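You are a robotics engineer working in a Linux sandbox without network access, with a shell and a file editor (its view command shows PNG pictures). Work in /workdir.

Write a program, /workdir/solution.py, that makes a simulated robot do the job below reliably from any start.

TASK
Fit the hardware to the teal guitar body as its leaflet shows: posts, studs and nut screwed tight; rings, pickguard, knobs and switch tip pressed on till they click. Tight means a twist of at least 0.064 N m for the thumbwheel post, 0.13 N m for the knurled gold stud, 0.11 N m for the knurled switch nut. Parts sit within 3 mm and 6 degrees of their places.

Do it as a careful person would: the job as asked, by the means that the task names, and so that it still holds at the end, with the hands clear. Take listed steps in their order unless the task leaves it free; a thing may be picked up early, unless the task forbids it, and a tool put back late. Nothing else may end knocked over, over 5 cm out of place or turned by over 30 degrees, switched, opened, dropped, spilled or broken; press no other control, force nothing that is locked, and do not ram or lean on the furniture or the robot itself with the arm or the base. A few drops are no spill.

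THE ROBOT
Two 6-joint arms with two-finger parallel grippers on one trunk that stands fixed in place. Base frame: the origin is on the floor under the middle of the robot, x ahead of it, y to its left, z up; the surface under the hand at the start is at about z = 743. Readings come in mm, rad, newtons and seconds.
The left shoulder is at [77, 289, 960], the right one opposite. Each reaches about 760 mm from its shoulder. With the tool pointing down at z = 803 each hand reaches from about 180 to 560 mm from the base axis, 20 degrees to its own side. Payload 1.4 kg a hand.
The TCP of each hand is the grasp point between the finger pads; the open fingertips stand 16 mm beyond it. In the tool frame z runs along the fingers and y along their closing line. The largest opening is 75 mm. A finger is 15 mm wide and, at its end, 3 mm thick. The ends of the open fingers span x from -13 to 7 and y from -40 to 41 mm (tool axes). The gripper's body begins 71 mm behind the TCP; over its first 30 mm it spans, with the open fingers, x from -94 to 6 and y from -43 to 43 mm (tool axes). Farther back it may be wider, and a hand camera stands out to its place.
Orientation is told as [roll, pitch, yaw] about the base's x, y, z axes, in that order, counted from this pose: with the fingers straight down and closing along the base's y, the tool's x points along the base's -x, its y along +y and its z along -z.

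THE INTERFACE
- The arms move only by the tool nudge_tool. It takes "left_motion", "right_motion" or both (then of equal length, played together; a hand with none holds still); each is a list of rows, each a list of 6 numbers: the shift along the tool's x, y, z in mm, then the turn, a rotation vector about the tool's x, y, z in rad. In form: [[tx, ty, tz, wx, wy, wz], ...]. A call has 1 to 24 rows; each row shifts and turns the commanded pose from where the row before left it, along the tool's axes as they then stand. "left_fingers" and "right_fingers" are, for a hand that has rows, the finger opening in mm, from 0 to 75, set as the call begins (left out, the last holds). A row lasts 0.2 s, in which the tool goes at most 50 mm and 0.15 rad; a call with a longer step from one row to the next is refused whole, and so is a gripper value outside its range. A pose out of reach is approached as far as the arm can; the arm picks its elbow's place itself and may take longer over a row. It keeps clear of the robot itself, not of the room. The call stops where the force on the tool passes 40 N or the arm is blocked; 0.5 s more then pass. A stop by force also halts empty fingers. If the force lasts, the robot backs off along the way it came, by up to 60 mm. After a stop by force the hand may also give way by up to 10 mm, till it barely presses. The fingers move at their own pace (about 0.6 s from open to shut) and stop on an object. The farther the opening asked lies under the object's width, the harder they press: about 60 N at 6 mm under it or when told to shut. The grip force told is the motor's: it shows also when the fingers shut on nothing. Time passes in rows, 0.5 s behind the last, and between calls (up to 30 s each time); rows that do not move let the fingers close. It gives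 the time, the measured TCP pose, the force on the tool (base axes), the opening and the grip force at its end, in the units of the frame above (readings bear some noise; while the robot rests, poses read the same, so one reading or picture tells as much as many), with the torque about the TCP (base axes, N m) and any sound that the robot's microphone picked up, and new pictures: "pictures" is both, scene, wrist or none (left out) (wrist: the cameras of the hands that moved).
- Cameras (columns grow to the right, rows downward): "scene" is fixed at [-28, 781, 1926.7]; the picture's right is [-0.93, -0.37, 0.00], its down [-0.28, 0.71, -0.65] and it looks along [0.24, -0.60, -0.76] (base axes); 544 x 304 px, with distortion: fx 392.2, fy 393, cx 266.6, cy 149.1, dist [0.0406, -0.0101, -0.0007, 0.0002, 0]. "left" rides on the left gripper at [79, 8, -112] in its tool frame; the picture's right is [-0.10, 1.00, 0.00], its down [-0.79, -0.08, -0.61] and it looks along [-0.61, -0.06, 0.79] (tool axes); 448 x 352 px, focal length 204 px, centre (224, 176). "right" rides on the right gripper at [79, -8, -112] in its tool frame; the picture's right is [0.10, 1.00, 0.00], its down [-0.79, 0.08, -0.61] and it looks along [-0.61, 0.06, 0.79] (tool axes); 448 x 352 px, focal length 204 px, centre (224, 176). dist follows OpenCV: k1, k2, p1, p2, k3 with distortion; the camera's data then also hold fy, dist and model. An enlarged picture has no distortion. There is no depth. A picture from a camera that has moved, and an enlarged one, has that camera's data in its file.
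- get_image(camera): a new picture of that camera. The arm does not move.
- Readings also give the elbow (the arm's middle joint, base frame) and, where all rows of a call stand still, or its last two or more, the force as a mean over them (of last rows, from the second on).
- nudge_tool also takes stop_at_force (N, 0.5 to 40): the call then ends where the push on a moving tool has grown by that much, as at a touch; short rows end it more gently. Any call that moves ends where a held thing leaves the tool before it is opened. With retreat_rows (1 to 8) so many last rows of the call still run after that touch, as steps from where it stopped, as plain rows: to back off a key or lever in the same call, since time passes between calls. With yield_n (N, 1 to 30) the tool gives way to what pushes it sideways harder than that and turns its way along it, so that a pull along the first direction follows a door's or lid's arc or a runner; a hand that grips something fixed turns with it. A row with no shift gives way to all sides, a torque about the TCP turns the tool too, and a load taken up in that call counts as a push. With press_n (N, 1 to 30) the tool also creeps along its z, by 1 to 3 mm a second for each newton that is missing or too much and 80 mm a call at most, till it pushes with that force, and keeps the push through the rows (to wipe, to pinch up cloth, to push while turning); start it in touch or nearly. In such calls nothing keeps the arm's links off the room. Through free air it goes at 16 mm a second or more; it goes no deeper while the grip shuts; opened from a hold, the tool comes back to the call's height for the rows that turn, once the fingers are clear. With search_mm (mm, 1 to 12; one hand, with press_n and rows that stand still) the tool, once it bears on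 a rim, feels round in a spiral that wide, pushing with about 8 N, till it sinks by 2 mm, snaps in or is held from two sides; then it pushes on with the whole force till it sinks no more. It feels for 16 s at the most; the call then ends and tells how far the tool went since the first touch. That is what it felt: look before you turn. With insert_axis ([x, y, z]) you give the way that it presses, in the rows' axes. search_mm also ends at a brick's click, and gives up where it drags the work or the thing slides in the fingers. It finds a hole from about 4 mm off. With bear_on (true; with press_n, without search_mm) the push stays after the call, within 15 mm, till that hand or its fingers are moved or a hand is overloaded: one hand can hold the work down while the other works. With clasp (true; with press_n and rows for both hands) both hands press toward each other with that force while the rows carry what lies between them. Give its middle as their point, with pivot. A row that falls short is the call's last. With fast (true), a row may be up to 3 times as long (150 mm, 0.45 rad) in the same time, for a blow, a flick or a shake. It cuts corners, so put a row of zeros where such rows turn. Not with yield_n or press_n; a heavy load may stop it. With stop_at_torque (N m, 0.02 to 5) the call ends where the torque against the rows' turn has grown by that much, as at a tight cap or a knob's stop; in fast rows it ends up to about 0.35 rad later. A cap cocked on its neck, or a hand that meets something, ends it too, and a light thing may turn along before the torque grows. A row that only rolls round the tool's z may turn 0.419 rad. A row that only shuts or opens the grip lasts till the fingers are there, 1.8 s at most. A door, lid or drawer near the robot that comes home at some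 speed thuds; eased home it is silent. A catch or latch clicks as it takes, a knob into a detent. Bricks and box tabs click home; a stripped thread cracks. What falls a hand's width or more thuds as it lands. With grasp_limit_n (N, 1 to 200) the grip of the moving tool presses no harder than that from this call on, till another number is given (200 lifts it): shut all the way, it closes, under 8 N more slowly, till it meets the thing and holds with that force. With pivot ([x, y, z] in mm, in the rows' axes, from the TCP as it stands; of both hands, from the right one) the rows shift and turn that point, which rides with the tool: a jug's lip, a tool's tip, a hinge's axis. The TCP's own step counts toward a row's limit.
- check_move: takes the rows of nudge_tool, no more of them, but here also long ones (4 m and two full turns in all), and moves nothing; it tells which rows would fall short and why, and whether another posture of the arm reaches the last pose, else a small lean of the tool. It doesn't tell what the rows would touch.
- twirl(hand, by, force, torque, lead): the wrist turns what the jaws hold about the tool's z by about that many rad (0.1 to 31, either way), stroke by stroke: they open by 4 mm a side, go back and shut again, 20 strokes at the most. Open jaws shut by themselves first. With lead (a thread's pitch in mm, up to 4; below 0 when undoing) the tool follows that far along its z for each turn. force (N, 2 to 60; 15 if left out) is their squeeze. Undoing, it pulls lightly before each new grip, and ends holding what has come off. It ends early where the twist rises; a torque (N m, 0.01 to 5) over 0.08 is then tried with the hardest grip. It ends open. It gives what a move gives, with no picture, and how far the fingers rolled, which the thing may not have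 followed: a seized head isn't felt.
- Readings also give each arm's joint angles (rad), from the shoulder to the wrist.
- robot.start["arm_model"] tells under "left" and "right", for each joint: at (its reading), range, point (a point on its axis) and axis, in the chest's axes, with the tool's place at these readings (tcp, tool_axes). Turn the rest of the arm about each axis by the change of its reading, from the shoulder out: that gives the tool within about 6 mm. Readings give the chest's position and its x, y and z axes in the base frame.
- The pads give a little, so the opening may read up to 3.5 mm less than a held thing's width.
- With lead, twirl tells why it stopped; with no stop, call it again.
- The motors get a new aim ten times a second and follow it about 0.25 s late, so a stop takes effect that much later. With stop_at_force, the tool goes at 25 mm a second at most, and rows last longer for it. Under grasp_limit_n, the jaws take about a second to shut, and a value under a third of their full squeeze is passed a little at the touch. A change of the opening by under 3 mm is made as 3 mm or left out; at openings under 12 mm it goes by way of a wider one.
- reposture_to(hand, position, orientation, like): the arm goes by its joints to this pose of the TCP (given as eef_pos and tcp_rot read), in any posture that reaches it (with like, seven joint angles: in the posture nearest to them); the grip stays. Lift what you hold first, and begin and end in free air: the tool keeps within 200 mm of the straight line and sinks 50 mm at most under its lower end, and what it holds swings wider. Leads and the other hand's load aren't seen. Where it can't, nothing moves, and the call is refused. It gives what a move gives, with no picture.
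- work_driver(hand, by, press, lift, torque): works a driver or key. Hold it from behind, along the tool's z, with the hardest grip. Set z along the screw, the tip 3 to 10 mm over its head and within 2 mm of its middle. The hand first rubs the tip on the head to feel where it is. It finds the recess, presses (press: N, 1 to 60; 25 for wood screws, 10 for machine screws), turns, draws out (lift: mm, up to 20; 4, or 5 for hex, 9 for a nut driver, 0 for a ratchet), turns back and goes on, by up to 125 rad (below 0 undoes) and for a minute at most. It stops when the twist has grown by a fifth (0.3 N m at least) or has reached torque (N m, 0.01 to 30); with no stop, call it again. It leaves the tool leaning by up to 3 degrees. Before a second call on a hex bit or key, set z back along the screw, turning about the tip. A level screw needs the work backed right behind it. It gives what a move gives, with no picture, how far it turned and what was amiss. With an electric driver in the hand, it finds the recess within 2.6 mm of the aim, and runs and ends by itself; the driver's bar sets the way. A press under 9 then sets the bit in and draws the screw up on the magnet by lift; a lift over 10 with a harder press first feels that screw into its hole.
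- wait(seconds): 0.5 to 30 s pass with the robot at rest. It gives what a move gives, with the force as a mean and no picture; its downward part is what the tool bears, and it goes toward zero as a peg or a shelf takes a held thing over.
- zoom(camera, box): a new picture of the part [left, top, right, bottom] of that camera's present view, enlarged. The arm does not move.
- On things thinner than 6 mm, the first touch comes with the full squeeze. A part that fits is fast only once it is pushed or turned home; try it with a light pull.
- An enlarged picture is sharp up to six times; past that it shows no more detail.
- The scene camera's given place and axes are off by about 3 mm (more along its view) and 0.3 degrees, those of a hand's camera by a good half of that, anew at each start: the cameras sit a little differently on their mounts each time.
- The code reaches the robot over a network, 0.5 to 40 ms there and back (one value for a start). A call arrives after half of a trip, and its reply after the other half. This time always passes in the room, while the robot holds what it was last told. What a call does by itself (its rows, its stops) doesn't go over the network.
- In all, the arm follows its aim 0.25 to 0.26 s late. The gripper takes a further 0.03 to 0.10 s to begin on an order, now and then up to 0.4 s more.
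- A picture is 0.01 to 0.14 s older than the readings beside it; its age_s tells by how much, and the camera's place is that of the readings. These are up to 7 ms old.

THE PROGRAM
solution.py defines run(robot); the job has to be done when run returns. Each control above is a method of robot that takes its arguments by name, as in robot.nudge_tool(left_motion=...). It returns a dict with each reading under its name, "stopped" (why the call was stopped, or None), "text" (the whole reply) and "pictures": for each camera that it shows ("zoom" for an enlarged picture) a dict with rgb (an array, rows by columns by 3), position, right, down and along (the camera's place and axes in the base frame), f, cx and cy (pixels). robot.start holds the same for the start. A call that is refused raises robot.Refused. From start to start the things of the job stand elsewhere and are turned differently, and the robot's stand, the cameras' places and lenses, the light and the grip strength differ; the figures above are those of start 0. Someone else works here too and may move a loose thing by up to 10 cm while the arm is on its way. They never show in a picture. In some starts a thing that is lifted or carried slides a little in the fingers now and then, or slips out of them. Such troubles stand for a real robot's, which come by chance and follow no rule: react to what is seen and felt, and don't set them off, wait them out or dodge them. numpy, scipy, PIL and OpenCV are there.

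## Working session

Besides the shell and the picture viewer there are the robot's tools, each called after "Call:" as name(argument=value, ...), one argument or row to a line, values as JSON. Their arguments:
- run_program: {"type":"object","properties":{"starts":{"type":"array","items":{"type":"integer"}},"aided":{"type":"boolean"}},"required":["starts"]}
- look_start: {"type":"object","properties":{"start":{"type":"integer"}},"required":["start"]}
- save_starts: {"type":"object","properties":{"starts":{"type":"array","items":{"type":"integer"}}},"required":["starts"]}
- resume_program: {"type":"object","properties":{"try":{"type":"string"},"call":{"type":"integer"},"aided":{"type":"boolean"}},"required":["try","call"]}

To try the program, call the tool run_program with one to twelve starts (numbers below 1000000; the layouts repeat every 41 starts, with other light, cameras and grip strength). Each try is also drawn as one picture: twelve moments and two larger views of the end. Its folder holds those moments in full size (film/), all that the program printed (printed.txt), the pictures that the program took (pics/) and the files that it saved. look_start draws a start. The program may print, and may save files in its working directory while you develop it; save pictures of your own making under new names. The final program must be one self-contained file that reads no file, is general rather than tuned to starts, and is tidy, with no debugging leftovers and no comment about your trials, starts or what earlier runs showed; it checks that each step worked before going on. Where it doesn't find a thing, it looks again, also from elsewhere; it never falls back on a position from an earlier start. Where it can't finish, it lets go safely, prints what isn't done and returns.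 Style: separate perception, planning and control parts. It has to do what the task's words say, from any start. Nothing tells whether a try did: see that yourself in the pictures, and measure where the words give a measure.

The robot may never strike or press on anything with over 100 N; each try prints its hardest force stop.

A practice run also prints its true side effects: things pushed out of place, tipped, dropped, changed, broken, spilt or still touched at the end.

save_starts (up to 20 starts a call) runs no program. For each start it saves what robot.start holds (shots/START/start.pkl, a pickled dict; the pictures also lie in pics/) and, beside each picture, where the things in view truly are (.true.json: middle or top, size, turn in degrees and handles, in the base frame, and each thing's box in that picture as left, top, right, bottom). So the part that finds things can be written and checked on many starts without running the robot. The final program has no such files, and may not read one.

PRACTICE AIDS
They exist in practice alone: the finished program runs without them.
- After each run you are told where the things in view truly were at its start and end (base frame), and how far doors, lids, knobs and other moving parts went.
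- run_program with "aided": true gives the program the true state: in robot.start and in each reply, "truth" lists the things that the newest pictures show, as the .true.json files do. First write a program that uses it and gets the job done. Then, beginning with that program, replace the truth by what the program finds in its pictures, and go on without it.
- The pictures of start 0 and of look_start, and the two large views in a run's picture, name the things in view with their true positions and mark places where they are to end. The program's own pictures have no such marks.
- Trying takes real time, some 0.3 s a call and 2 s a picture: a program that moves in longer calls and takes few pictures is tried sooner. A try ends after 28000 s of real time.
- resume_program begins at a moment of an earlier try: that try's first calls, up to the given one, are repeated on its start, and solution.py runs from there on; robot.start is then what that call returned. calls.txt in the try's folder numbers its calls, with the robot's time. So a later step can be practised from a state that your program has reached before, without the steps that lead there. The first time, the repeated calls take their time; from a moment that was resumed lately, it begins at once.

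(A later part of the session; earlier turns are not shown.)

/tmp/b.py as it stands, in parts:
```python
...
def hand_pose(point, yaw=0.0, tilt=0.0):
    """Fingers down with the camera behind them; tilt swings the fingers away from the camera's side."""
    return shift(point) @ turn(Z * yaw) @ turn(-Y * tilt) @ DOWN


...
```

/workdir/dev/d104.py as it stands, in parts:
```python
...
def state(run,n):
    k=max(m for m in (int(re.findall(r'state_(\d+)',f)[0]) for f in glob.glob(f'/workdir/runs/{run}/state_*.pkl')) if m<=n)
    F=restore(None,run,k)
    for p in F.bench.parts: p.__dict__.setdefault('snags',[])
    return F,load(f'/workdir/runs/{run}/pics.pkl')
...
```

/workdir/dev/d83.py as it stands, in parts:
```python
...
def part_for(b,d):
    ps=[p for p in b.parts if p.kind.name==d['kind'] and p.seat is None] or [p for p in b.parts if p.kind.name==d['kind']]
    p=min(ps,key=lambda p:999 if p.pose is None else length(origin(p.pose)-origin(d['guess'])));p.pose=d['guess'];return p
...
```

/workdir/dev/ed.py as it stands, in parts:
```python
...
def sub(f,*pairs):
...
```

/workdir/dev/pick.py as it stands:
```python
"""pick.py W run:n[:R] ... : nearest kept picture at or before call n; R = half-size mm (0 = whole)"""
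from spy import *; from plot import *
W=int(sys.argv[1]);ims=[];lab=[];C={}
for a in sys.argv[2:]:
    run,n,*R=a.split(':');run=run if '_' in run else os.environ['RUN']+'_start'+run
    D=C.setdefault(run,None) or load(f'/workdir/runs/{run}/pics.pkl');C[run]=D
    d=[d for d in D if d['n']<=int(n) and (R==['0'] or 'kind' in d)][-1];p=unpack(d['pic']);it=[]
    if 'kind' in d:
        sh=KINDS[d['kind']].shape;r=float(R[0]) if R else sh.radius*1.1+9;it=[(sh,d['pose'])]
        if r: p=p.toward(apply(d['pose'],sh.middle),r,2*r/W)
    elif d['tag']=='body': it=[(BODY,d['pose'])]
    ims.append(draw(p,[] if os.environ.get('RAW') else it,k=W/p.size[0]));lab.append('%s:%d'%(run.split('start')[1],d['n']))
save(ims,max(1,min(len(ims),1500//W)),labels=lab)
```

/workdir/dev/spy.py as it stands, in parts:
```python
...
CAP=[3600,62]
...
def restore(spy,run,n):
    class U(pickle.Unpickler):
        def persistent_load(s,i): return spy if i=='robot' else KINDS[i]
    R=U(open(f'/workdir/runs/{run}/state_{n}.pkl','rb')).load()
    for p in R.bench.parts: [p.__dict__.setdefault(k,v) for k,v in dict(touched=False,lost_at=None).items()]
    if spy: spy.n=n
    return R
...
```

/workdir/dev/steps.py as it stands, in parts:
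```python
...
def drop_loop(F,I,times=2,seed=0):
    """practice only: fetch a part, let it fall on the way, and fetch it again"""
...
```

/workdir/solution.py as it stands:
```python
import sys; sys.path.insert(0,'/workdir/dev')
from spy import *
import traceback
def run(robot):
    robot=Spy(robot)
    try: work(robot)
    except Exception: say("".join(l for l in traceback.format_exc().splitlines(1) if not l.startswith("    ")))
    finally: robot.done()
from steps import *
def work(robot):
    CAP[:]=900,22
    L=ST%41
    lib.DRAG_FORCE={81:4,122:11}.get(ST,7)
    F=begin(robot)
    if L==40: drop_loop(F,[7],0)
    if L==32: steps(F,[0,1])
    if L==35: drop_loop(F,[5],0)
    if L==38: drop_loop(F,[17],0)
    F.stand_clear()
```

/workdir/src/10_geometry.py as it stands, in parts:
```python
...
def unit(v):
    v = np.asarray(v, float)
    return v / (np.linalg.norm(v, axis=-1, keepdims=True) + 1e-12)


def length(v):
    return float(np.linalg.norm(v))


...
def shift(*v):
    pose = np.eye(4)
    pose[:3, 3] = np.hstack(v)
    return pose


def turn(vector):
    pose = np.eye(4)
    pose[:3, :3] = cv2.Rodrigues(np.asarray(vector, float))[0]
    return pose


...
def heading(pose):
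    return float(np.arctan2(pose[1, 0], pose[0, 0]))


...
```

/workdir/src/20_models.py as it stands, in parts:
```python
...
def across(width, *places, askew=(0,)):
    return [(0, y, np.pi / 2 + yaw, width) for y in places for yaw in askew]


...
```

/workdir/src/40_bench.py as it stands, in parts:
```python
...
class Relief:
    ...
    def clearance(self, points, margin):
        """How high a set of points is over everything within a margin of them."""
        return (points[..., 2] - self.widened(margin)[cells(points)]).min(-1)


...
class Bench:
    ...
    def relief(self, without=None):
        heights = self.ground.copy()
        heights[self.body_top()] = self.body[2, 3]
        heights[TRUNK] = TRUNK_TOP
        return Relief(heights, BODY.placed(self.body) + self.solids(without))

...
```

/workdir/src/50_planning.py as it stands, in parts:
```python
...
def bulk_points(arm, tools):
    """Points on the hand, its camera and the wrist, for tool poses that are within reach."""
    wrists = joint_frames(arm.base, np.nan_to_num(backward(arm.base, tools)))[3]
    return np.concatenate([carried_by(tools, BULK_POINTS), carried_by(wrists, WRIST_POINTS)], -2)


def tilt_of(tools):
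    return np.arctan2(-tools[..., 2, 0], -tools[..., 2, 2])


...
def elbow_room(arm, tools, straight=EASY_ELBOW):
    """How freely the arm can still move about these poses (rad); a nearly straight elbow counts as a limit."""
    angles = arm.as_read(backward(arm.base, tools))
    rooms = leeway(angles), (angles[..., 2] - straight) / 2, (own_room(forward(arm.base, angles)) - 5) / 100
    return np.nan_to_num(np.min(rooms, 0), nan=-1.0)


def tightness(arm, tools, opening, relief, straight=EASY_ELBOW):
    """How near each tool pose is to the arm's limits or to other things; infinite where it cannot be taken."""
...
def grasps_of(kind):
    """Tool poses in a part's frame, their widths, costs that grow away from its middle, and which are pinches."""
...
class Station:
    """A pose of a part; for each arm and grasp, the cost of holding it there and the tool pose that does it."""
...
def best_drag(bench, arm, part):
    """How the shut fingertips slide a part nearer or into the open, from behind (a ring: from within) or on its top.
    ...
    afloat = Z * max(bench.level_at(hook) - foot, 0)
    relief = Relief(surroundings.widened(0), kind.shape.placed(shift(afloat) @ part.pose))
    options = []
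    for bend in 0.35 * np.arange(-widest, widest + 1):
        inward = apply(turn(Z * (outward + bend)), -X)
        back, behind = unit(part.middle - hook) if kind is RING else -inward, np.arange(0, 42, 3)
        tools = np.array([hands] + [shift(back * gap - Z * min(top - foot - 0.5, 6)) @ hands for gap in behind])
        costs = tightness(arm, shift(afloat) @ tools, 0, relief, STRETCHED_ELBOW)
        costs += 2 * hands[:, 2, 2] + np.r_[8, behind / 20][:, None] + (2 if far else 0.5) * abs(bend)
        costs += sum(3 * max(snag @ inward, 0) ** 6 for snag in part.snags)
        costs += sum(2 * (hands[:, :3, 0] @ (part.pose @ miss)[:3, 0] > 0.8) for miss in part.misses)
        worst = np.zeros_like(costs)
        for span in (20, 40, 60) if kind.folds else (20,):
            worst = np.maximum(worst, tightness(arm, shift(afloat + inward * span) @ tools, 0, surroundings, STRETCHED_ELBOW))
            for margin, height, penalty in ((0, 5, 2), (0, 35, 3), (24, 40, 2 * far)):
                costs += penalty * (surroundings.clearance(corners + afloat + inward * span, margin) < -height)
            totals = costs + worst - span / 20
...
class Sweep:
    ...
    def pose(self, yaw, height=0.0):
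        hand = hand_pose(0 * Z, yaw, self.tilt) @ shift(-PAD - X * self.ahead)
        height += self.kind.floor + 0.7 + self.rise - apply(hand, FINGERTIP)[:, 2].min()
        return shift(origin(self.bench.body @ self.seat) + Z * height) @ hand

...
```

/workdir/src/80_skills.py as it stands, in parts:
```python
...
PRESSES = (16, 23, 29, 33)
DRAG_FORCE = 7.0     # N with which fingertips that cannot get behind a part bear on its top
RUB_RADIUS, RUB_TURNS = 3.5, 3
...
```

View /workdir/runs/042_start122/film.png

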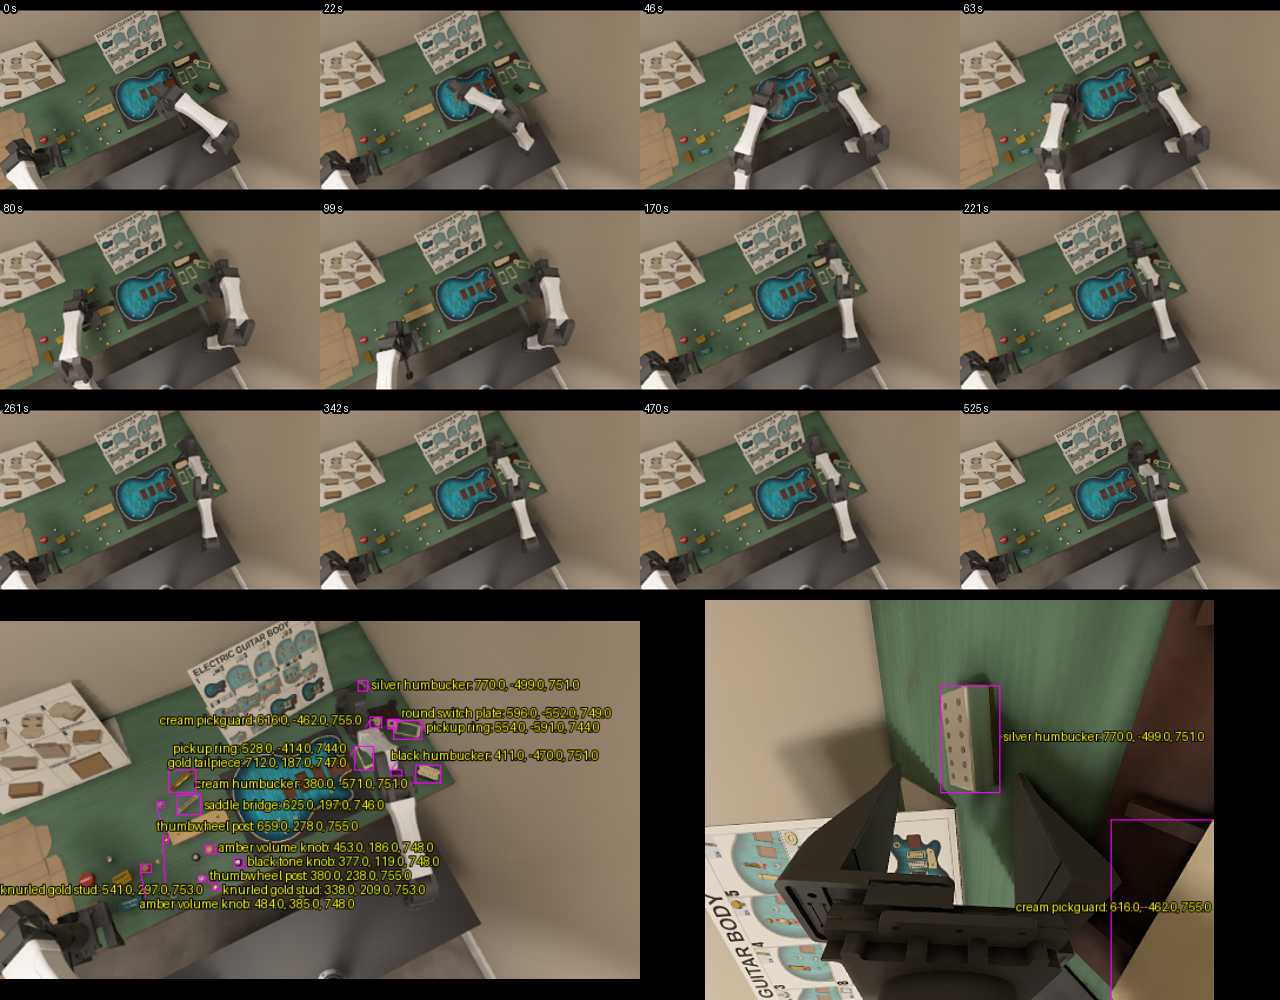

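```bash
cd /workdir/dev; RUN=042 python pick.py 370 35:146:90 35:153:90 35:176:90 35:200:90 35:235:0 35:241:90 35:248:90 35:260:0 2>&1 | head -c 800; cat d104.py | head -c 2500; grep -n "BRIDGE =\|HUMBUCKER\|TAILPIECE =" -A4 ../src/37_parts.py | head -c 3500
```

```text
from d83 import *
def state(run,n):
    k=max(m for m in (int(re.findall(r'state_(\d+)',f)[0]) for f in glob.glob(f'/workdir/runs/{run}/state_*.pkl')) if m<=n)
    F=restore(None,run,k)
    for p in F.bench.parts: p.__dict__.setdefault('snags',[])
    return F,load(f'/workdir/runs/{run}/pics.pkl')
def plan(run,n,i):
    F,P=state(run,n);k,seat=STEPS[i];d=[d for d in P if d['n']<=n and d['tag']=='part' and d['kind']==k.name][-1]
    p=part_for(F.bench,d);p.pose=d['pose'];t=time.time();m=next_move(F.bench,F.robot.arms,p,F.bench.body@seat)
    if m is None: best_drag(F.bench,nearest_of(F.robot.arms,p.middle),p)
    print(round(time.time()-t),'s')
def again(run,n,name,least=.7):
    F,P=state(run,n);d=[d for d in P if d['n']<=n and d['tag']=='again'][-1];b=F.bench
    g=[e for e in P if e['n']<=n and e['tag']=='part' and e['kind']==name][-1]
    p=part_for(b,g);p.pose=None;b.move_body(d['G']);b.take_stock([unpack(d['pic'])],least,True);print(d['n'],None if p.pose is None else (p.middle,lean(p.pose)))
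if __name__=='__main__':
    again('035_start14',1246,'silver humbucker');again('035_start14',1256,'silver humbucker',.6)
    plan('035_start3',1296,10);plan('035_start3',1407,10);plan('035_start17',1654,17);plan('035_start17',1604,17);plan('035_start13',421,3)
51:        if kind in HUMBUCKERS and lean(self.pose) > 1.1 and self.hue < 0.45:    # only its gold foot tells its ends apart
52-            self.form, self.evidence = self.form / 2, self.evidence - outline / 2
53-        self.merit = self.form * (0.55 + 0.45 * min(self.hue / 0.8, 1))
54-
55-
```

View /workdir/v/a.png

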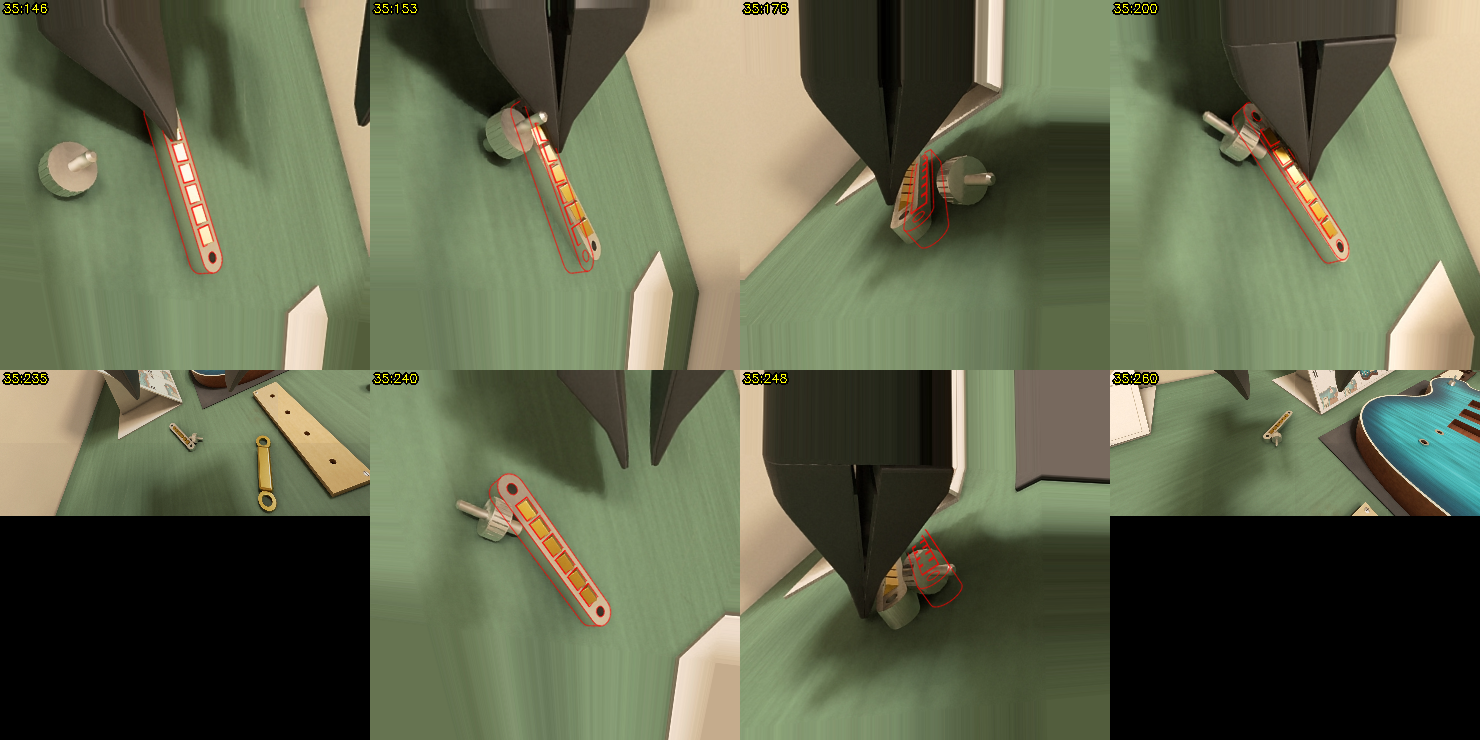

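```bash
cd /workdir; cat src/20_models.py | head -c 22000
```

```text
# =====================================================================================================
# THE THINGS: each part has its origin in the middle of its foot and its z up, as it is fitted
# =====================================================================================================

GREEN, CREAM, GOLD, AMBER, BLACK, STEEL, TEAL = range(7)

# The body's frame: on its top, in the middle pickup cavity; x toward the neck.
POST_HOLES = [(-102, 37), (-102, -37)]
STUD_HOLES = [(-150, 41), (-150, -41)]
CAVITIES = [(-56, 0), (0, 0), (56, 0)]
GUARD_PINS = [(-6, -71), (66, -71)]
TONE_POTS = [(-126, -80), (-174, -98)]
VOLUME_POTS = [(-74, -98), (-120, -126)]
SWITCH = (116, 84)
BINDING = 3.3    # the width of the cream strip along the rim
BODY_RIM = [(161.0, 29.6), (151.5, 32.7), (144.0, 36.4), (142.5, 45.9), (151.7, 57.1), (165.5, 64.6), (171.3, 75.4),
            (169.7, 93.6), (156.1, 108.9), (129.6, 119.2), (100.2, 121.4), (79.0, 116.5), (55.6, 105.9), (31.5, 97.8),
            (10.6, 97.7), (-17.5, 107.4), (-50.9, 130.8), (-82.6, 145.5), (-117.8, 150.0), (-156.1, 142.3),
            (-191.1, 119.8), (-214.4, 86.9), (-228.1, 42.7), (-231.0, 0.0), (-228.3, -43.3), (-216.9, -83.8),
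            (-194.6, -119.4), (-164.7, -141.5), (-125.0, -151.9), (-89.3, -149.1), (-57.9, -136.5), (-27.9, -114.0),
            (-4.4, -101.8), (17.6, -99.1), (40.0, -103.1), (59.2, -111.4), (77.9, -118.4), (100.1, -120.7),
            (119.3, -114.9), (128.9, -98.8), (125.5, -82.5), (112.9, -66.7), (108.2, -55.2), (116.7, -40.6),
            (135.1, -33.6), (152.1, -32.9), (160.1, -30.2)]


def body_rim():
    along = np.r_[0, np.cumsum(np.linalg.norm(np.diff(BODY_RIM, axis=0), axis=1))]
    return CubicSpline(along, BODY_RIM)(np.linspace(0, along[-1], 500))


def body_shape():
    rim = body_rim()
    s = Shape(1.5).mark(rim, 0, closed=False, brighter=1)
    s.mark((rim + BINDING * unit(np.gradient(rim, axis=0) @ [[0, 1], [-1, 0]]))[::2], 0, closed=False, brighter=-1)
    s.mark(np.array([(160, 27.4), (88.1, 27.4), (88.1, -27.4), (160, -27.4)]), 0, closed=False)
    for place in CAVITIES:
        s.mark(oblong(37.9, 69.9, 2.1, *place), 0)
    for place in POST_HOLES:
        s.mark(circle(6.1, *place), 0.4).mark(circle(3.15, *place), 0.4)
    for place in STUD_HOLES:
        s.lathe([(5.95, 0), (5.95, 3.05)], None, *place).mark(circle(3.9, *place), 3.05)
    for place in GUARD_PINS:
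        s.lathe([(5.05, 0), (5.05, 6.0)], None, *place)
        s.lathe([(1.95, 6.0), (1.95, 11.0), (1.0, 12.0)], None, *place)
    for place in TONE_POTS + VOLUME_POTS:
        s.loft(circle(6.6, *place, 6, np.pi / 6), [(0, 0), (0, 3.0)])
        s.lathe([(2.9, 3.0), (2.9, 12.9), (2.0, 14.0)], None, *place)
    s.lathe([(5.96, 0), (5.96, 8.2), (5.0, 10.1)], None, *SWITCH)
    return s.lathe([(2.0, 10.1), (2.0, 27.1), (1.0, 28.1)], None, *SWITCH)


def post_shape():
    s = Shape().lathe([(1.95, 0), (2.95, 1.05), (2.95, 9.0)]).lathe([(8.58, 9.0), (8.58, 17.0)])
    return s.lathe([(2.0, 17.0), (2.0, 28.8), (1.0, 30.0)]).paint(circle(5, sides=12), 17, STEEL)


def stud_shape():
    s = Shape().lathe([(2.5, 0), (3.45, 0.95), (3.45, 16.0)], GOLD)
    s.lathe([(9.62, 16.0), (9.62, 24.0), (6.2, 25.2), (1, 26.0)], GOLD)
    return s.paint(circle(4, sides=12), 26, GOLD)


def knob_shape(colour):
    s = Shape().lathe([(12.5, 0), (12.5, 13.9), (10.95, 15.45)], colour).mark(circle(7.1), 15.7)
    return s.paint(circle(9, sides=12), 15.45, colour).paint(circle(4, sides=8), 15.7, STEEL)


def washer_shape(radius, bore, height, colour):
    s = Shape(bore=bore).lathe([(radius, 0), (radius, height)]).mark(circle(bore), height).mark(circle(bore), 0, -1)
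    return s.paint(circle((radius + bore) / 2, sides=16), height, colour)


def nut_shape():
    return washer_shape(9.62, 6.45, 7.05, STEEL)


def plate_shape():
    return washer_shape(17, 6.36, 3.0, CREAM)


def tip_shape():
    """Its glossy shoulder mirrors what is behind it, so that its outline there is not to be trusted."""
    s = Shape().lathe([(5.22, 0), (5.22, 14.7), (4.65, 16.9), (2.95, 18.5)], CREAM)
    s.edges = s.edges[(s.edges[:, 2] < 14.6) | (s.edges[:, 2] > 18.2)]
    return s.paint(circle(1, sides=4), 18.5, CREAM)


def tailpiece_shape():
    s = Shape().loft(oblong(17.2, 60.0, 2), [(0, 0), (0, 12.4), (1.3, 13.7), (2.4, 14.0)], GOLD)
    for y in (-41, 41):
        s.lathe([(11, 0), (11, 6.8)], None, 0, y).mark(circle(6.6, 0, y), 6.8).paint(circle(9, 0, y, 6), 6.8, GOLD)
    return s.paint([(0, y) for y in range(-24, 25, 6)], 14.0, GOLD)


def bridge_shape():
    s = Shape().loft(oblong(14.1, 88.1, 6.9), [(0, 0), (0, 9.0)])
    for y in (-37, 37):
        s.mark(circle(2.65, 0, y, 24), 9.0).paint(circle(5, 0, y, 6), 9.0, STEEL)
    for y in 5.2 * np.arange(-5, 6, 2):
        s.loft(oblong(7.7, 8.6, y=y), [(0, 9.0), (0, 9.3)]).block(oblong(3, 8.6, y=y), 9.0, 11.5).paint((0, y), 12, GOLD)
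    return s


def humbucker_shape(colour):
    s = Shape(1.5).loft(oblong(36.9, 68.9, 3.0), [(0, 0), (0, 2.0)]).paint(circle(13, sides=12) * [1, 2], 0, GOLD, -Z)
    if colour == STEEL:
        s.loft(oblong(36.9, 68.85, 2.6), [(0, 3.2), (0, 20.5), (0.3, 21.5), (1.0, 22.2), (2.1, 22.5)], STEEL)
    else:
        s.loft(oblong(35.0, 67.0, 6.0), [(0, 2.0), (0, 20.0)], BLACK)
        for x in (-9.5, 9.5):
            s.loft(oblong(18.16, 69.1, 8.2, x), [(0, 20.0), (0, 22.6)])
    for side in (-1, 1):
        s.paint([(18.45 * side, y) for y in range(-28, 29, 7)], 1.0, GOLD, side * X)
    for x in (-9.4, 9.4):
        for k in range(-5, 6, 2):
            s.mark(circle(2.46, x, k * 5.08, 12), 23)
        s.paint([(x, k * 5.08) for k in range(-4, 5, 2)] * 2, 22.6, colour)
    return s


def ring_shape():
    s = Shape(1.5).loft(oblong(46.15, 90.1, 3.1), [(0, 0), (0, 8.0)], solid=False)
    s.loft(oblong(38.3, 70.25, 2.0)[::-1], [(0, 0), (0, 8.0)], solid=False)
    for sign in (-1, 1):
        s.block(oblong(4, 86, x=21 * sign), 0, 8.0).block(oblong(42, 10, y=40 * sign), 0, 8.0)
        s.paint([(21 * sign, y) for y in range(-30, 31, 12)] + [(x, 40 * sign) for x in (-10, 0, 10)], 8.0, CREAM)
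    return s


def pickguard_shape():
    rim = np.array([(-59.97, -15.97), (-57.25, -18.66), (-34.76, -22.26), (44.15, -14.19), (47.04, -11.46),
                    (60.13, 8.33), (56.92, 18.42), (53.84, 20.48), (-55.86, 20.19), (-58.34, 17.09)])
    s = Shape(1.5).mark(rim, 2.7).block(rim, 0, 2.7)
    for x in (-36, 36):
        s.mark(circle(2.35, x, 0, 24), 2.7)
    return s.paint([(x, y) for x in range(-48, 50, 19) for y in (-8, 12)], 2.7, CREAM)


def rack_shape():
    s = Shape(2).loft(oblong(200, 64), [(0, 0), (0, 5.5)])
    for x in (-60.5, -0.5, 58, 82):
        s.loft(oblong(6, 44, x=x), [(0, 5.5), (0, 13.5)])
    return s


def finger_solids(sign):
    levels = [(16.3, -4.8, 5, 1.8), (10, -11.5, 5, 3.1), (-12, -37, 5.8, 6.9), (-38, -72, 6.5, 18), (-56, -78, 7, 22)]
    rings = [[(x, y * sign, z) for x in (back, front) for y in (0, thick)] for z, back, front, thick in levels]
    return [Solid(sum(rings[:3], [])), Solid(sum(rings[2:], []))]


FINGERS = {sign: finger_solids(sign) for sign in (-1, 1)}
PALM = Solid([(x, y, z) for x in (-94, 8) for y in (-46, 46) for z in (-101, -54)])


def hand_solids(tool, opening):
    return [s.moved(tool @ shift(0, sign * opening / 2, 0)) for sign in FINGERS for s in FINGERS[sign]] + [PALM.moved(tool)]


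def fingers_shape(opening):
    """The outline of both fingers as the hand's own camera sees it."""
    outline = np.array([(6.5, 18.2, -38), (5.8, 7.85, -11.64), (5.2, 4.8, 7), (5.2, 3.9, 12.5), (5.2, 0.66, 16.3),
                        (-4.35, 0.22, 16.3), (-16.76, 0.22, 2.65), (-23, 0.66, 0), (-37, 1.98, -12)])
    s = Shape(0.7)
    for sign in (-1, 1):
        points = (outline + Y * opening / 2) * [1, sign, 1]
        s.lines(points[:-1], points[1:], -Z, -Z, 1)
    return s


def camera_mount(sign):
    mount = shift(79.1, 7.8 * sign, -112.2)
    right, along = unit([-0.0975 * sign, 0.9952, 0]), unit([-0.609, -0.05966 * sign, 0.791])
    mount[:3, :3] = np.column_stack([right, np.cross(along, right), along])
    return mount


BODY = body_shape()
BODY_SLABS = [Solid([(x, y, z) for x, y in BODY_RIM if rear < x < front for z in (-40, -0.8)])
              for rear, front in ((-240, -15), (-30, 45), (30, 130))]
BODY_HEIGHT = 45.0     # of its top over the table
BODY_LEVEL = 785.0     # of its top, roughly
RACK = rack_shape()    # it bears the pickguard and stands beyond the body's neck
RACK_PLACE = (323, 117, -BODY_HEIGHT)


class Kind:
    """A kind of part, how it can lie and be held, and how it is made fast.

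    folds: its rotational symmetry, 0 if round. grips: (x, y, yaw of the hand, width between the fingers);
    pinches: makeshift grips, only for moving it about. floor: the lowest the fingers may reach on it.
    entries: the heights over its seat at which it has to find its way into or over something.
    rest: the height at which it stays till it is pressed or screwed. torque (N m) is for screwed parts.
    lying: the turns about its y with which it can rest on a table, the handiest first.
    hooks: the places by which it is drawn along. friction: the push (N) that it takes to slide it to its rest.
    """

    def __init__(self, name, shape, folds, grips, floor, entries, rest=0.0, clicks=False, torque=0.0,
                 pinches=(), lying=(), hooks=((0, 0),), friction=0.0):
        self.name, self.shape, self.folds, self.grips, self.floor = name, shape, folds, grips, floor
        self.entries, self.rest, self.clicks, self.torque, self.friction = entries, rest, clicks, torque, friction
        self.caught = max(rest + 2.5, entries[-1] - 1.8 if torque else 0)    # a thread may catch as soon as it is in
        self.pinches = list(pinches) or [(-0.16 * grips[0][3], *grips[0][1:])] * (not folds)
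        self.lying, self.hooks = np.radians(lying), np.c_[hooks, np.full(len(hooks), shape.middle[2])]
        self.squat = np.ptp(shape.corners[:, :2], axis=0).max() > 1.5 * np.ptp(shape.corners[:, 2])
        self.colours = sorted(set(shape.patches[:, 6].astype(int)))


def across(width, *places, askew=(0,)):
    return [(0, y, np.pi / 2 + yaw, width) for y in places for yaw in askew]


def around(width):
    return [(0, 0, 0, width)]


def guard_grips(*askew):
    return [(x, 0.6 + 0.052 * x, 0.052 + way + yaw, 38.9 - 0.104 * x + 16 * abs(yaw))
            for x in (0, -19, 19) for way in (0, np.pi) for yaw in askew]


POST = Kind("thumbwheel post", post_shape(), 0, around(17.2), 10.0, [9.0], 3.0, torque=0.064, lying=[90, 118, 58])
STUD = Kind("gold stud", stud_shape(), 0, around(19.2), 19.0, [12.2], 6.0, torque=0.13, lying=[90, 70, 180])
NUT = Kind("switch nut", nut_shape(), 0, around(19.2), 1.5, [25.2, 7.1], 5.0, torque=0.11, lying=[90])
TAILPIECE = Kind("tailpiece", tailpiece_shape(), 2, across(17.2, 0, -14, 14), 1.5, [3.1], lying=[90, 180],
                 pinches=across(22, -41, 41, askew=(-0.25, 0, 0.25)) + across(24, -20, 20, askew=(-0.4, 0.4)),
                 hooks=[(0, -22), (0, 22)])
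BRIDGE = Kind("bridge", bridge_shape(), 2, across(14.1, 0, -16, 16), 1.8, [13.0], lying=[90, 141],
              pinches=across(14.1, -34, 34) + across(21, -32, 32, askew=(-0.4, 0.4)), hooks=[(0, -18), (0, 18)])
HUMBUCKERS = [Kind(f"{name} humbucker", humbucker_shape(colour), 2, across(37, 0, -14, 14) + around(69), 13.5, [12.0],
                   lying=[90, 180], hooks=[(0, -14), (0, 14)])
              for name, colour in (("black", BLACK), ("silver", STEEL), ("cream", CREAM))]
RING = Kind("pickup ring", ring_shape(), 2, across(46.1, 0, -12, 12), 1.8, [11.1], 1.25, clicks=True,
            pinches=across(46.1, -30, 30) + [(0, 40 * side, 0, 10) for side in (-1, 1)]
            + [(21 * side, y, np.pi / 2, 4) for side in (-1, 1) for y in (-18, 0)],
            hooks=[(0, -40), (0, 40), (-21, 0), (21, 0)])
PICKGUARD = Kind("pickguard", pickguard_shape(), 1, guard_grips(0), -3.2, [6.0], 1.25, clicks=True,
                 pinches=guard_grips(-0.35, 0.35), hooks=[(-30, 0), (30, 0)])
TONE_KNOB, VOLUME_KNOB = (Kind(f"{name} knob", knob_shape(colour), 0, around(25), 3.0, [11.0], 1.25, clicks=True,
                               lying=[90, 180]) for name, colour in (("black", BLACK), ("amber", AMBER)))
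PLATE = Kind("switch plate", plate_shape(), 0, around(34), 0.0, [28.2, 9.5])
TIP = Kind("switch tip", tip_shape(), 0, around(10.5), 4.0, [13.0], 8.0, clicks=True, lying=[90], friction=3.5)

# The leaflet's steps: what goes where, as the seated part's pose in the body's frame.
STEPS = [(kind, shift(*place, height)) for kind, places, height in [
    (POST, POST_HOLES, -8.6), (TAILPIECE, [np.mean(STUD_HOLES, 0)], 0), (STUD, STUD_HOLES, -9.2),
    (BRIDGE, [np.mean(POST_HOLES, 0)], 8.4), *[(kind, [place], -12) for kind, place in zip(HUMBUCKERS, CAVITIES)],
    (RING, CAVITIES, 0), (PICKGUARD, [np.mean(GUARD_PINS, 0)], 6), (TONE_KNOB, TONE_POTS, 3),
    (VOLUME_KNOB, VOLUME_POTS, 3), (PLATE, [SWITCH], 0), (NUT, [SWITCH], 3), (TIP, [SWITCH], 16)] for place in places]
```

```bash
cd /workdir/dev; cat > d140.py <<'E'
from d104 import *
F,P=state('042_start40',144);b=F.bench;k,seat=STEPS[7]
d=[d for d in P if d['n']<=147 and d['tag']=='part' and d['kind']==k.name][-1];p=part_for(b,d);p.pose=d['pose'];arm=F.robot.right
print(p.middle,np.degrees(heading(p.pose)),b.table,length((p.middle-arm.base)[:2]),np.degrees(np.arctan2(*(p.middle-arm.base)[1::-1])),arm.errors)
R=b.relief(p)
k.pinches=across(37,-27,27)+across(44,-25,25,askew=(-.35,.35))+across(50,-23,23,askew=(-.6,.6))+[(x,0,0,69) for x in (-11,11)];grasps_of.cache_clear()
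n=len(grasps_of(k)[0]);G=k.grips+k.pinches
for dist in (0,-15,-30):
  out=unit(np.r_[(p.middle-arm.base)[:2],0])
  for a in range(0,100,15):
    t=time.time();s=Station(k,shift(out*dist)@p.pose@turn(Z*np.radians(a)),[arm],b,R);c=s.costs[0];i=c.argmin()
    print(dist,a,'%.1f'%c.min(),np.round(G[min(i//72,len(G)-1)],1),'tilt %.2f side %.2f'%(tilt_of(s.tools[0,i]),s.tools[0,i][2,1]),'%.1f'%c[:4*72].min(),'%.2fs'%(time.time()-t))
# reach by tilt, roll 0
o=np.arctan2(*(p.middle-arm.base)[1::-1])
for st in (EASY_ELBOW,STRETCHED_ELBOW):
 for tilt in (.6,.7,.8,.85,.9,.95,1,1.1):
  D=np.arange(600,790,5);T=np.array([shift(np.r_[arm.base[:2],b.table+17]+out*d)@hand_pose(0*Z,o,tilt)@shift(-PAD) for d in D])
  c=tightness(arm,T,47,R,st);e=elbow_room(arm,T,st)>.03
  print(st,tilt,D[e].max(),D[np.isfinite(c)].max() if np.isfinite(c).any() else None,'%.1f'%c[e][-1],'clear %.0f'%R.clearance(bulk_points(arm,T[e][-1]),4))
E
python d140.py 2>&1 | head -c 4500
```

```text
[ 765.37 -495.5   753.  ] 19.81348204979855 740.8042739911778 731.9585223269164 -15.490922537380769 [ 0.01 -0.01  0.01 -0.01 -0.01  0.01  0.    0.   -0.   -0.    0.    0.   -0.  ]
0 0 inf [ 0.   0.   1.6 37. ] tilt 3.13 side -0.00 inf 0.04s
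0 15 inf [ 0.   0.   1.6 37. ] tilt 3.13 side 0.00 inf 0.01s
0 30 inf [ 0.   0.   1.6 37. ] tilt 3.13 side 0.01 inf 0.01s
0 45 12.4 [  0.  -25.    1.9  44. ] tilt 0.97 side -0.01 inf 0.01s
0 60 11.9 [  0.  -27.    1.6  37. ] tilt 0.97 side -0.01 inf 0.01s
0 75 inf [ 0.   0.   1.6 37. ] tilt 3.14 side 0.01 inf 0.01s
0 90 inf [ 0.   0.   1.6 37. ] tilt 3.14 side 0.01 inf 0.01s
-15 0 inf [ 0.   0.   1.6 37. ] tilt 3.13 side -0.00 inf 0.01s
-15 15 11.2 [  0.  -23.    2.2  50. ] tilt 0.97 side -0.01 inf 0.01s
-15 30 11.0 [  0.  -25.    1.9  44. ] tilt 0.97 side -0.01 inf 0.01s
-15 45 8.7 [  0.  -27.    1.6  37. ] tilt 0.88 side -0.01 inf 0.01s
-15 60 7.4 [  0.  -27.    1.6  37. ] tilt 0.88 side -0.01 9.6 0.01s
-15 75 8.7 [  0.  -25.    1.2  44. ] tilt 0.88 side -0.01 inf 0.00s
-15 90 11.1 [  0. -23.   1.  50.] tilt 0.97 side -0.01 inf 0.00s
-30 0 inf [ 0.   0.   1.6 37. ] tilt 3.13 side -0.00 inf 0.00s
-30 15 7.7 [  0.  -23.    2.2  50. ] tilt 0.88 side -0.01 inf 0.00s
-30 30 6.4 [  0.  -25.    1.9  44. ] tilt 0.88 side -0.01 9.9 0.01s
-30 45 6.3 [  0.  -25.    1.9  44. ] tilt 0.88 side -0.01 6.3 0.01s
-30 60 5.1 [  0.  -14.    1.6  37. ] tilt 0.88 side -0.01 5.1 0.01s
-30 75 6.3 [  0.  -25.    1.2  44. ] tilt 0.88 side -0.01 9.3 0.01s
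-30 90 6.5 [  0. -23.   1.  50.] tilt 0.88 side -0.01 inf 0.00s
0.53 0.6 630 None inf clear 48
0.53 0.7 655 655 2.0 clear 40
0.53 0.8 675 675 1.7 clear 26
0.53 0.85 685 685 1.7 clear 19
0.53 0.9 695 695 2.7 clear 12
0.53 0.95 705 705 5.9 clear 4
0.53 1 715 None inf clear -11
0.53 1.1 730 None inf clear -30
0.38 0.6 635 635 5.1 clear 48
0.38 0.7 660 660 1.7 clear 40
0.38 0.8 680 680 1.4 clear 26
0.38 0.85 690 690 2.4 clear 19
0.38 0.9 700 700 5.4 clear 12
0.38 0.95 710 705 inf clear -4
0.38 1 720 None inf clear -11
0.38 1.1 735 None inf clear -30
```

```bash
cd /workdir/dev; cat spy.py | head -c 5000; cat tr.py | head -c 900; TH=2 python tr.py 042_start40 "silver" 140 360 2>&1 | head -c 1200
```

```text
"""dev wrapper: logs calls and pictures of the run into its folder"""
import lib
from lib import *
CAP=[3600,62]
class Spy:
    def __init__(s,robot):
        s._r=robot;s.start=robot.start;s.Refused=robot.Refused;s.n=0;s.T={};s.t0=time.time();s.last=robot.start;s.t=0;s.truth=robot.start.get('truth')
        s.out=open('notes.txt','w');s.calls=open('calls.pkl','wb');s.pics=open('pics.pkl','wb');s.np=0;lib.SPY=s
    def say(s,*a): print('[%d %.0fs]'%(s.n,s.t),*[round(x,2) if isinstance(x,float) else x for x in a],file=s.out,flush=True)
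    def __getattr__(s,name):
        def call(**kw):
            t=time.time();s.n+=1
            if s.n>CAP[0] or time.time()-s.t0>CAP[1]*60: raise SystemError('cap')
            try: r=getattr(s._r,name)(**kw)
            except s.Refused as e: s.say('REFUSED',name,e);raise
            dt=time.time()-t;e=s.T.setdefault(name,[0,0]);e[0]+=1;e[1]+=dt;s.last=r;s.t=r.get('t',s.t);s.truth=r.get('truth') or s.truth
            pickle.dump((s.n,name,kw,dt,{k:v for k,v in r.items() if k not in('pictures','text')}),s.calls)
            odd={k:v for k,v in r.items() if not k.startswith(('left_','right_','chest')) and k not in('t','text','pictures','truth','taken') and 'joints allow' not in k and 'f, cx' not in k and 'stops so far' not in k and v is not None}
            if odd and name!='check_move': s.say('   >>',name,odd)
            return r
        return call
    def done(s):
        s.say('real %.0f cpu %.0f'%(time.time()-s.t0,time.process_time()),{k:(v[0],round(v[1])) for k,v in s.T.items()});s.calls.close();s.pics.close()
def load(f):
    o=[];f=open(f,'rb')
    while 1:
        try:o.append(pickle.load(f))
        except Exception: return o

class _P(pickle.Pickler):
    def persistent_id(s,o): return 'robot' if isinstance(o,Spy) else o.name if isinstance(o,Kind) else None
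def checkpoint(R,tag):
    _P(open(f'state_{lib.SPY.n}.pkl','wb')).dump(R);say('CHECKPOINT',tag,lib.SPY.n)
def restore(spy,run,n):
    class U(pickle.Unpickler):
        def persistent_load(s,i): return spy if i=='robot' else KINDS[i]
    R=U(open(f'/workdir/runs/{run}/state_{n}.pkl','rb')).load()
    for p in R.bench.parts: [p.__dict__.setdefault(k,v) for k,v in dict(touched=False,lost_at=None).items()]
    if spy: spy.n=n
    return R
def truth(name): return [(t['centre'],t.get('tilt'),t.get('yaw'),t['foot_top_z']) for t in lib.SPY.truth or [] if name in t['name']]
"""tr.py run name from to : truth changes"""
from spy import *
run,nm,a,b=sys.argv[1:5];last={}
for n,name,kw,dt,r in load(f'/workdir/runs/{run}/calls.pkl'):
    for i,t in enumerate([t for t in r.get('truth') or [] if nm in t['name']]):
        if int(a)<=n<=int(b):
            v=np.array([*t['centre'],t.get('tilt') or 0,(t.get('yaw') or 0)*(not any(k in nm for k in('stud','post','knob','plate')))]);k=str(i)
            if k not in last or abs(v-last[k]).max()>float(os.environ.get('TH',.9)): print(n,k[-9:],*v.astype(int),end=' | ');last[k]=v
print()
140 0 762 -498 751 0 20 | 153 0 721 -576 751 0 21 | 221 0 710 -581 751 0 30 | 
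```

```bash
cd /workdir/dev; RUN=042 python pick.py 370 40:149:80 40:151:80 40:176:80 40:199:80 81:147:80 81:149:80 81:238:80 81:273:80 2>&1 | head -c 800
```

```text
(no output)
```

View /workdir/v/a.png

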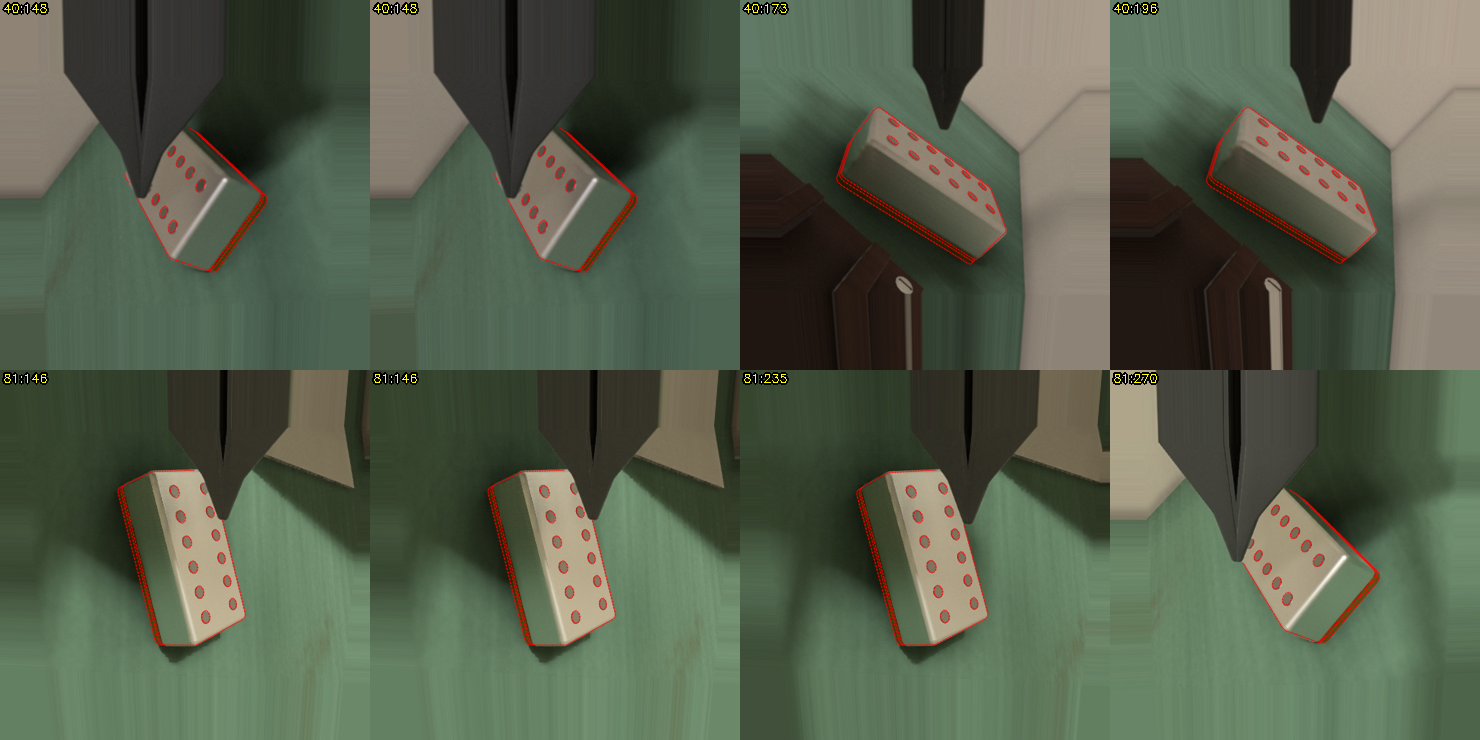

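```bash
cd /workdir/dev; cat > d141.py <<'E'
import glob,re,numpy as np
for f in sorted(glob.glob('/workdir/runs/0[34]*/notes.txt')):
    pos={};d=None;go=None
    for l in open(f):
        m=re.match(r'\[(\d+) \d+s\] drag ([a-z ]+) ([-\d.inf]+) \[(.*?)\] tilt ([\d.]+) side ([-\d.]+) \[(.*?)\]',l)
        if m: d=m
        m=re.match(r'\[\d+ \d+s\] plan ([a-z ]+) n .* from \[(.*?)\]',l)
        if m: pos[m[1]]=np.array(m[2].split(),float)
        if 'dragged' in l and d: go=d
        m=re.match(r'\[\d+ \d+s\] +assigned ([a-z ]+) [\d.]+ \[(.*?)\]',l)
        if m:
            p=np.array(m[2].split(),float)
            if go and go[2]==m[1]:
                c=min(pos.get(m[1]+'L',[]),key=lambda q:np.hypot(*(q-p)[:2]));tip=np.array(go[7].split(),float)
                print(f.split('/')[3].replace('start',''),go[1],go[2][-6:],'s%.1f'%float(go[6]),tip.astype(int),'w%d'%np.hypot(*np.array(go[4].split(),float)[:2]),'->%d'%np.hypot(*(p-c)[:2]),end=' | ');go=None
            pos.setdefault(m[1]+'L',[]).append(p)
E
python d141.py | sed 's/  */ /g' | head -c 7000
```

```text
042_32 144 l post s-0.7 [13 6 24] w26 ->24 | 042_32 179 l post s0.9 [ 8 1 -10] w25 ->3 | 042_32 212 l post s0.7 [-2 1 -8] w25 ->12 | 042_32 245 l post s0.7 [ -2 2 -20] w26 ->7 | 042_32 278 l post s0.8 [-2 11 -9] w25 ->11 | 042_32 312 l post s0.5 [-8 16 0] w25 ->9 | 042_32 345 l post s0.4 [-3 23 -3] w25 ->3 | 042_35 146 bridge s-0.8 [23 23 5] w46 ->30 | 042_35 169 bridge s0.6 [17 1 8] w25 ->6 | 042_35 192 bridge s-0.7 [18 -1 5] w26 ->16 | 042_35 240 bridge s0.5 [38 13 8] w26 ->20 | 042_40 144 bucker s0.8 [ 0 14 22] w65 ->88 | 042_40 169 bucker s-0.6 [ 0 14 25] w26 ->1 | 042_40 192 bucker s-0.6 [ 0 14 25] w46 ->0 | 042_40 215 bucker s-0.8 [38 12 16] w25 ->12 | 042_73 144 l post s-0.7 [10 4 24] w26 ->25 | 042_73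 166 l post s0.9 [ 7 4 -7] w26 ->7 | 042_73 199 l post s0.7 [ -1 5 -14] w26 ->10 | 042_73 232 l post s0.7 [ -1 7 -23] w25 ->3 | 042_73 265 l post s0.8 [ -3 17 -13] w26 ->11 | 042_73 299 l post s0.2 [-3 18 0] w26 ->6 | 042_73 322 l post s0.3 [-6 16 -5] w26 ->1 | 042_81 142 bucker s-0.8 [ 0 14 22] w66 ->5 | 042_81 231 bucker s-0.7 [ 0 14 22] w65 ->2 | 042_81 265 bucker s0.7 [ 0 14 22] w66 ->0 | 042_81 300 bucker s-0.8 [ 0 14 22] w66 ->0 | 042_81 334 bucker s0.8 [ 0 14 22] w66 ->1 | 
```

```bash
cd /workdir/dev; cat > d142.py <<'E'
from d104 import *
os.environ['DBG']='1'
for run in ('042_start40','042_start81','042_start122'):
    F,P=state(run,144);b=F.bench;k,seat=STEPS[7]
    d=[d for d in P if d['n']<=147 and d['tag']=='part' and d['kind']==k.name][-1];p=part_for(b,d);p.pose=d['pose'];arm=F.robot.right
    k.hooks[:,1]=-29,29;print(run,p.middle);best_drag(b,arm,p)
E
python d142.py 2>&1 | grep -v " 60:" | head -c 3500
```

```text
042_start40 [ 765.37 -495.5   753.  ]
-0.70 20: 8.1 gap 0 tilt 0.84 roll 4 worst 0.1
-0.70 40: 7.1 gap 0 tilt 0.84 roll 4 worst 0.1
-0.35 20: 7.3 gap 0 tilt 0.84 roll 4 worst 0.0
-0.35 40: 6.3 gap 0 tilt 0.84 roll 4 worst 0.0
0.00 20: 6.6 gap 0 tilt 0.84 roll 4 worst 0.0
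0.00 40: 5.6 gap 0 tilt 0.84 roll 4 worst 0.0
0.35 20: 5.2 gap 13 tilt 1.08 roll 0 worst 1.2
0.35 40: 6.3 gap 0 tilt 0.84 roll 0 worst 0.0
0.70 20: 4.9 gap 14 tilt 1.08 roll 0 worst 1.2
0.70 40: 6.7 gap 14 tilt 1.08 roll 0 worst 4.0
drag silver humbucker 4.61 [-64.15  15.51   0.  ] tilt 0.83 side 0.74 [ 0.   28.82 23.51]
042_start81 [ 763.92 -494.66  750.98]
-0.70 20: 7.9 gap 0 tilt 0.84 roll 4 worst 0.1
-0.70 40: 6.9 gap 0 tilt 0.84 roll 4 worst 0.1
-0.35 20: 7.1 gap 0 tilt 0.84 roll 4 worst 0.0
-0.35 40: 6.1 gap 0 tilt 0.84 roll 4 worst 0.0
0.00 20: 6.4 gap 0 tilt 0.84 roll 4 worst 0.0
0.00 40: 5.4 gap 0 tilt 0.84 roll 4 worst 0.0
0.35 20: 5.7 gap 14 tilt 1.08 roll 0 worst 1.2
0.35 40: 6.1 gap 0 tilt 0.84 roll 0 worst 0.0
0.70 20: 4.6 gap 14 tilt 1.08 roll 0 worst 1.1
0.70 40: 6.9 gap 0 tilt 0.84 roll 0 worst 0.1
drag silver humbucker 4.44 [-64.16  15.48   0.  ] tilt 0.84 side 0.74 [-0.01 28.97 22.8 ]
042_start122 [ 765.48 -495.16  750.47]
-0.70 20: 8.0 gap 0 tilt 0.84 roll 4 worst 0.1
-0.70 40: 7.0 gap 0 tilt 0.84 roll 4 worst 0.1
-0.35 20: 7.3 gap 0 tilt 0.84 roll 4 worst 0.0
-0.35 40: 6.3 gap 0 tilt 0.84 roll 4 worst 0.0
0.00 20: 6.6 gap 0 tilt 0.84 roll 4 worst 0.0
0.00 40: 5.6 gap 0 tilt 0.84 roll 4 worst 0.0
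0.35 20: 5.2 gap 13 tilt 1.08 roll 0 worst 1.1
0.35 40: 6.3 gap 0 tilt 0.84 roll 0 worst 0.0
0.70 20: 4.9 gap 14 tilt 1.08 roll 0 worst 1.1
0.70 40: 6.4 gap 0 tilt 0.90 roll 0 worst 0.0
drag silver humbucker 4.58 [-64.16  15.49   0.  ] tilt 0.83 side 0.74 [ 0.1  28.91 23.21]
```

```bash
cd /workdir/dev; cat > e140.py <<'E'
from ed import *
sub('20','''                   lying=[90, 180], hooks=[(0, -14), (0, 14)])''','''                   pinches=across(37, -27, 27) + across(44, -25, 25, askew=(-0.35, 0.35)),
                   lying=[90, 180], hooks=[(0, -29), (0, 29)])''')
sub('50','np.r_[8, behind / 20][:, None]','np.r_[7 + (top - foot) / 2, behind / 20][:, None]')
sub('80','DRAG_FORCE = 7.0 ','DRAG_FORCE = 5.0 ')
E
python e140.py; cd ..; ls runs/042_start81/*.pkl runs/042_start122/*.pkl; cat dev/head.txt - > solution.py <<'E'
from steps import *
def work(robot):
    CAP[:]=300,7
    F=restore(robot,'042_start%d'%(81 if '81' in os.getcwd() else 122),139)
    drop_loop(F,[7],0)
E
cat dev/ed.py; grep -n "src" dev/lib.py | head -n 5
```

```text
runs/042_start122/calls.pkl
runs/042_start122/pics.pkl
runs/042_start122/state_139.pkl
runs/042_start122/state_314.pkl
runs/042_start81/calls.pkl
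runs/042_start81/pics.pkl
runs/042_start81/state_139.pkl
import glob
def sub(f,*pairs):
    p=glob.glob(f'/workdir/src/{f}*')[0] if '/' not in f else f;s=open(p).read()
    for a,b in zip(pairs[::2],pairs[1::2]):
        if isinstance(a,tuple):
            i=s.index(a[0]);j=s.index(a[1],i+1) if a[1] else len(s);s=s[:i]+b+s[j:]
        else:
            assert s.count(a)==1,(s.count(a),a);s=s.replace(a,b)
    open(p,'w').write(s)
2:for _f in sorted(glob.glob(os.environ.get('SRC','/workdir/src')+'/*.py')):
```

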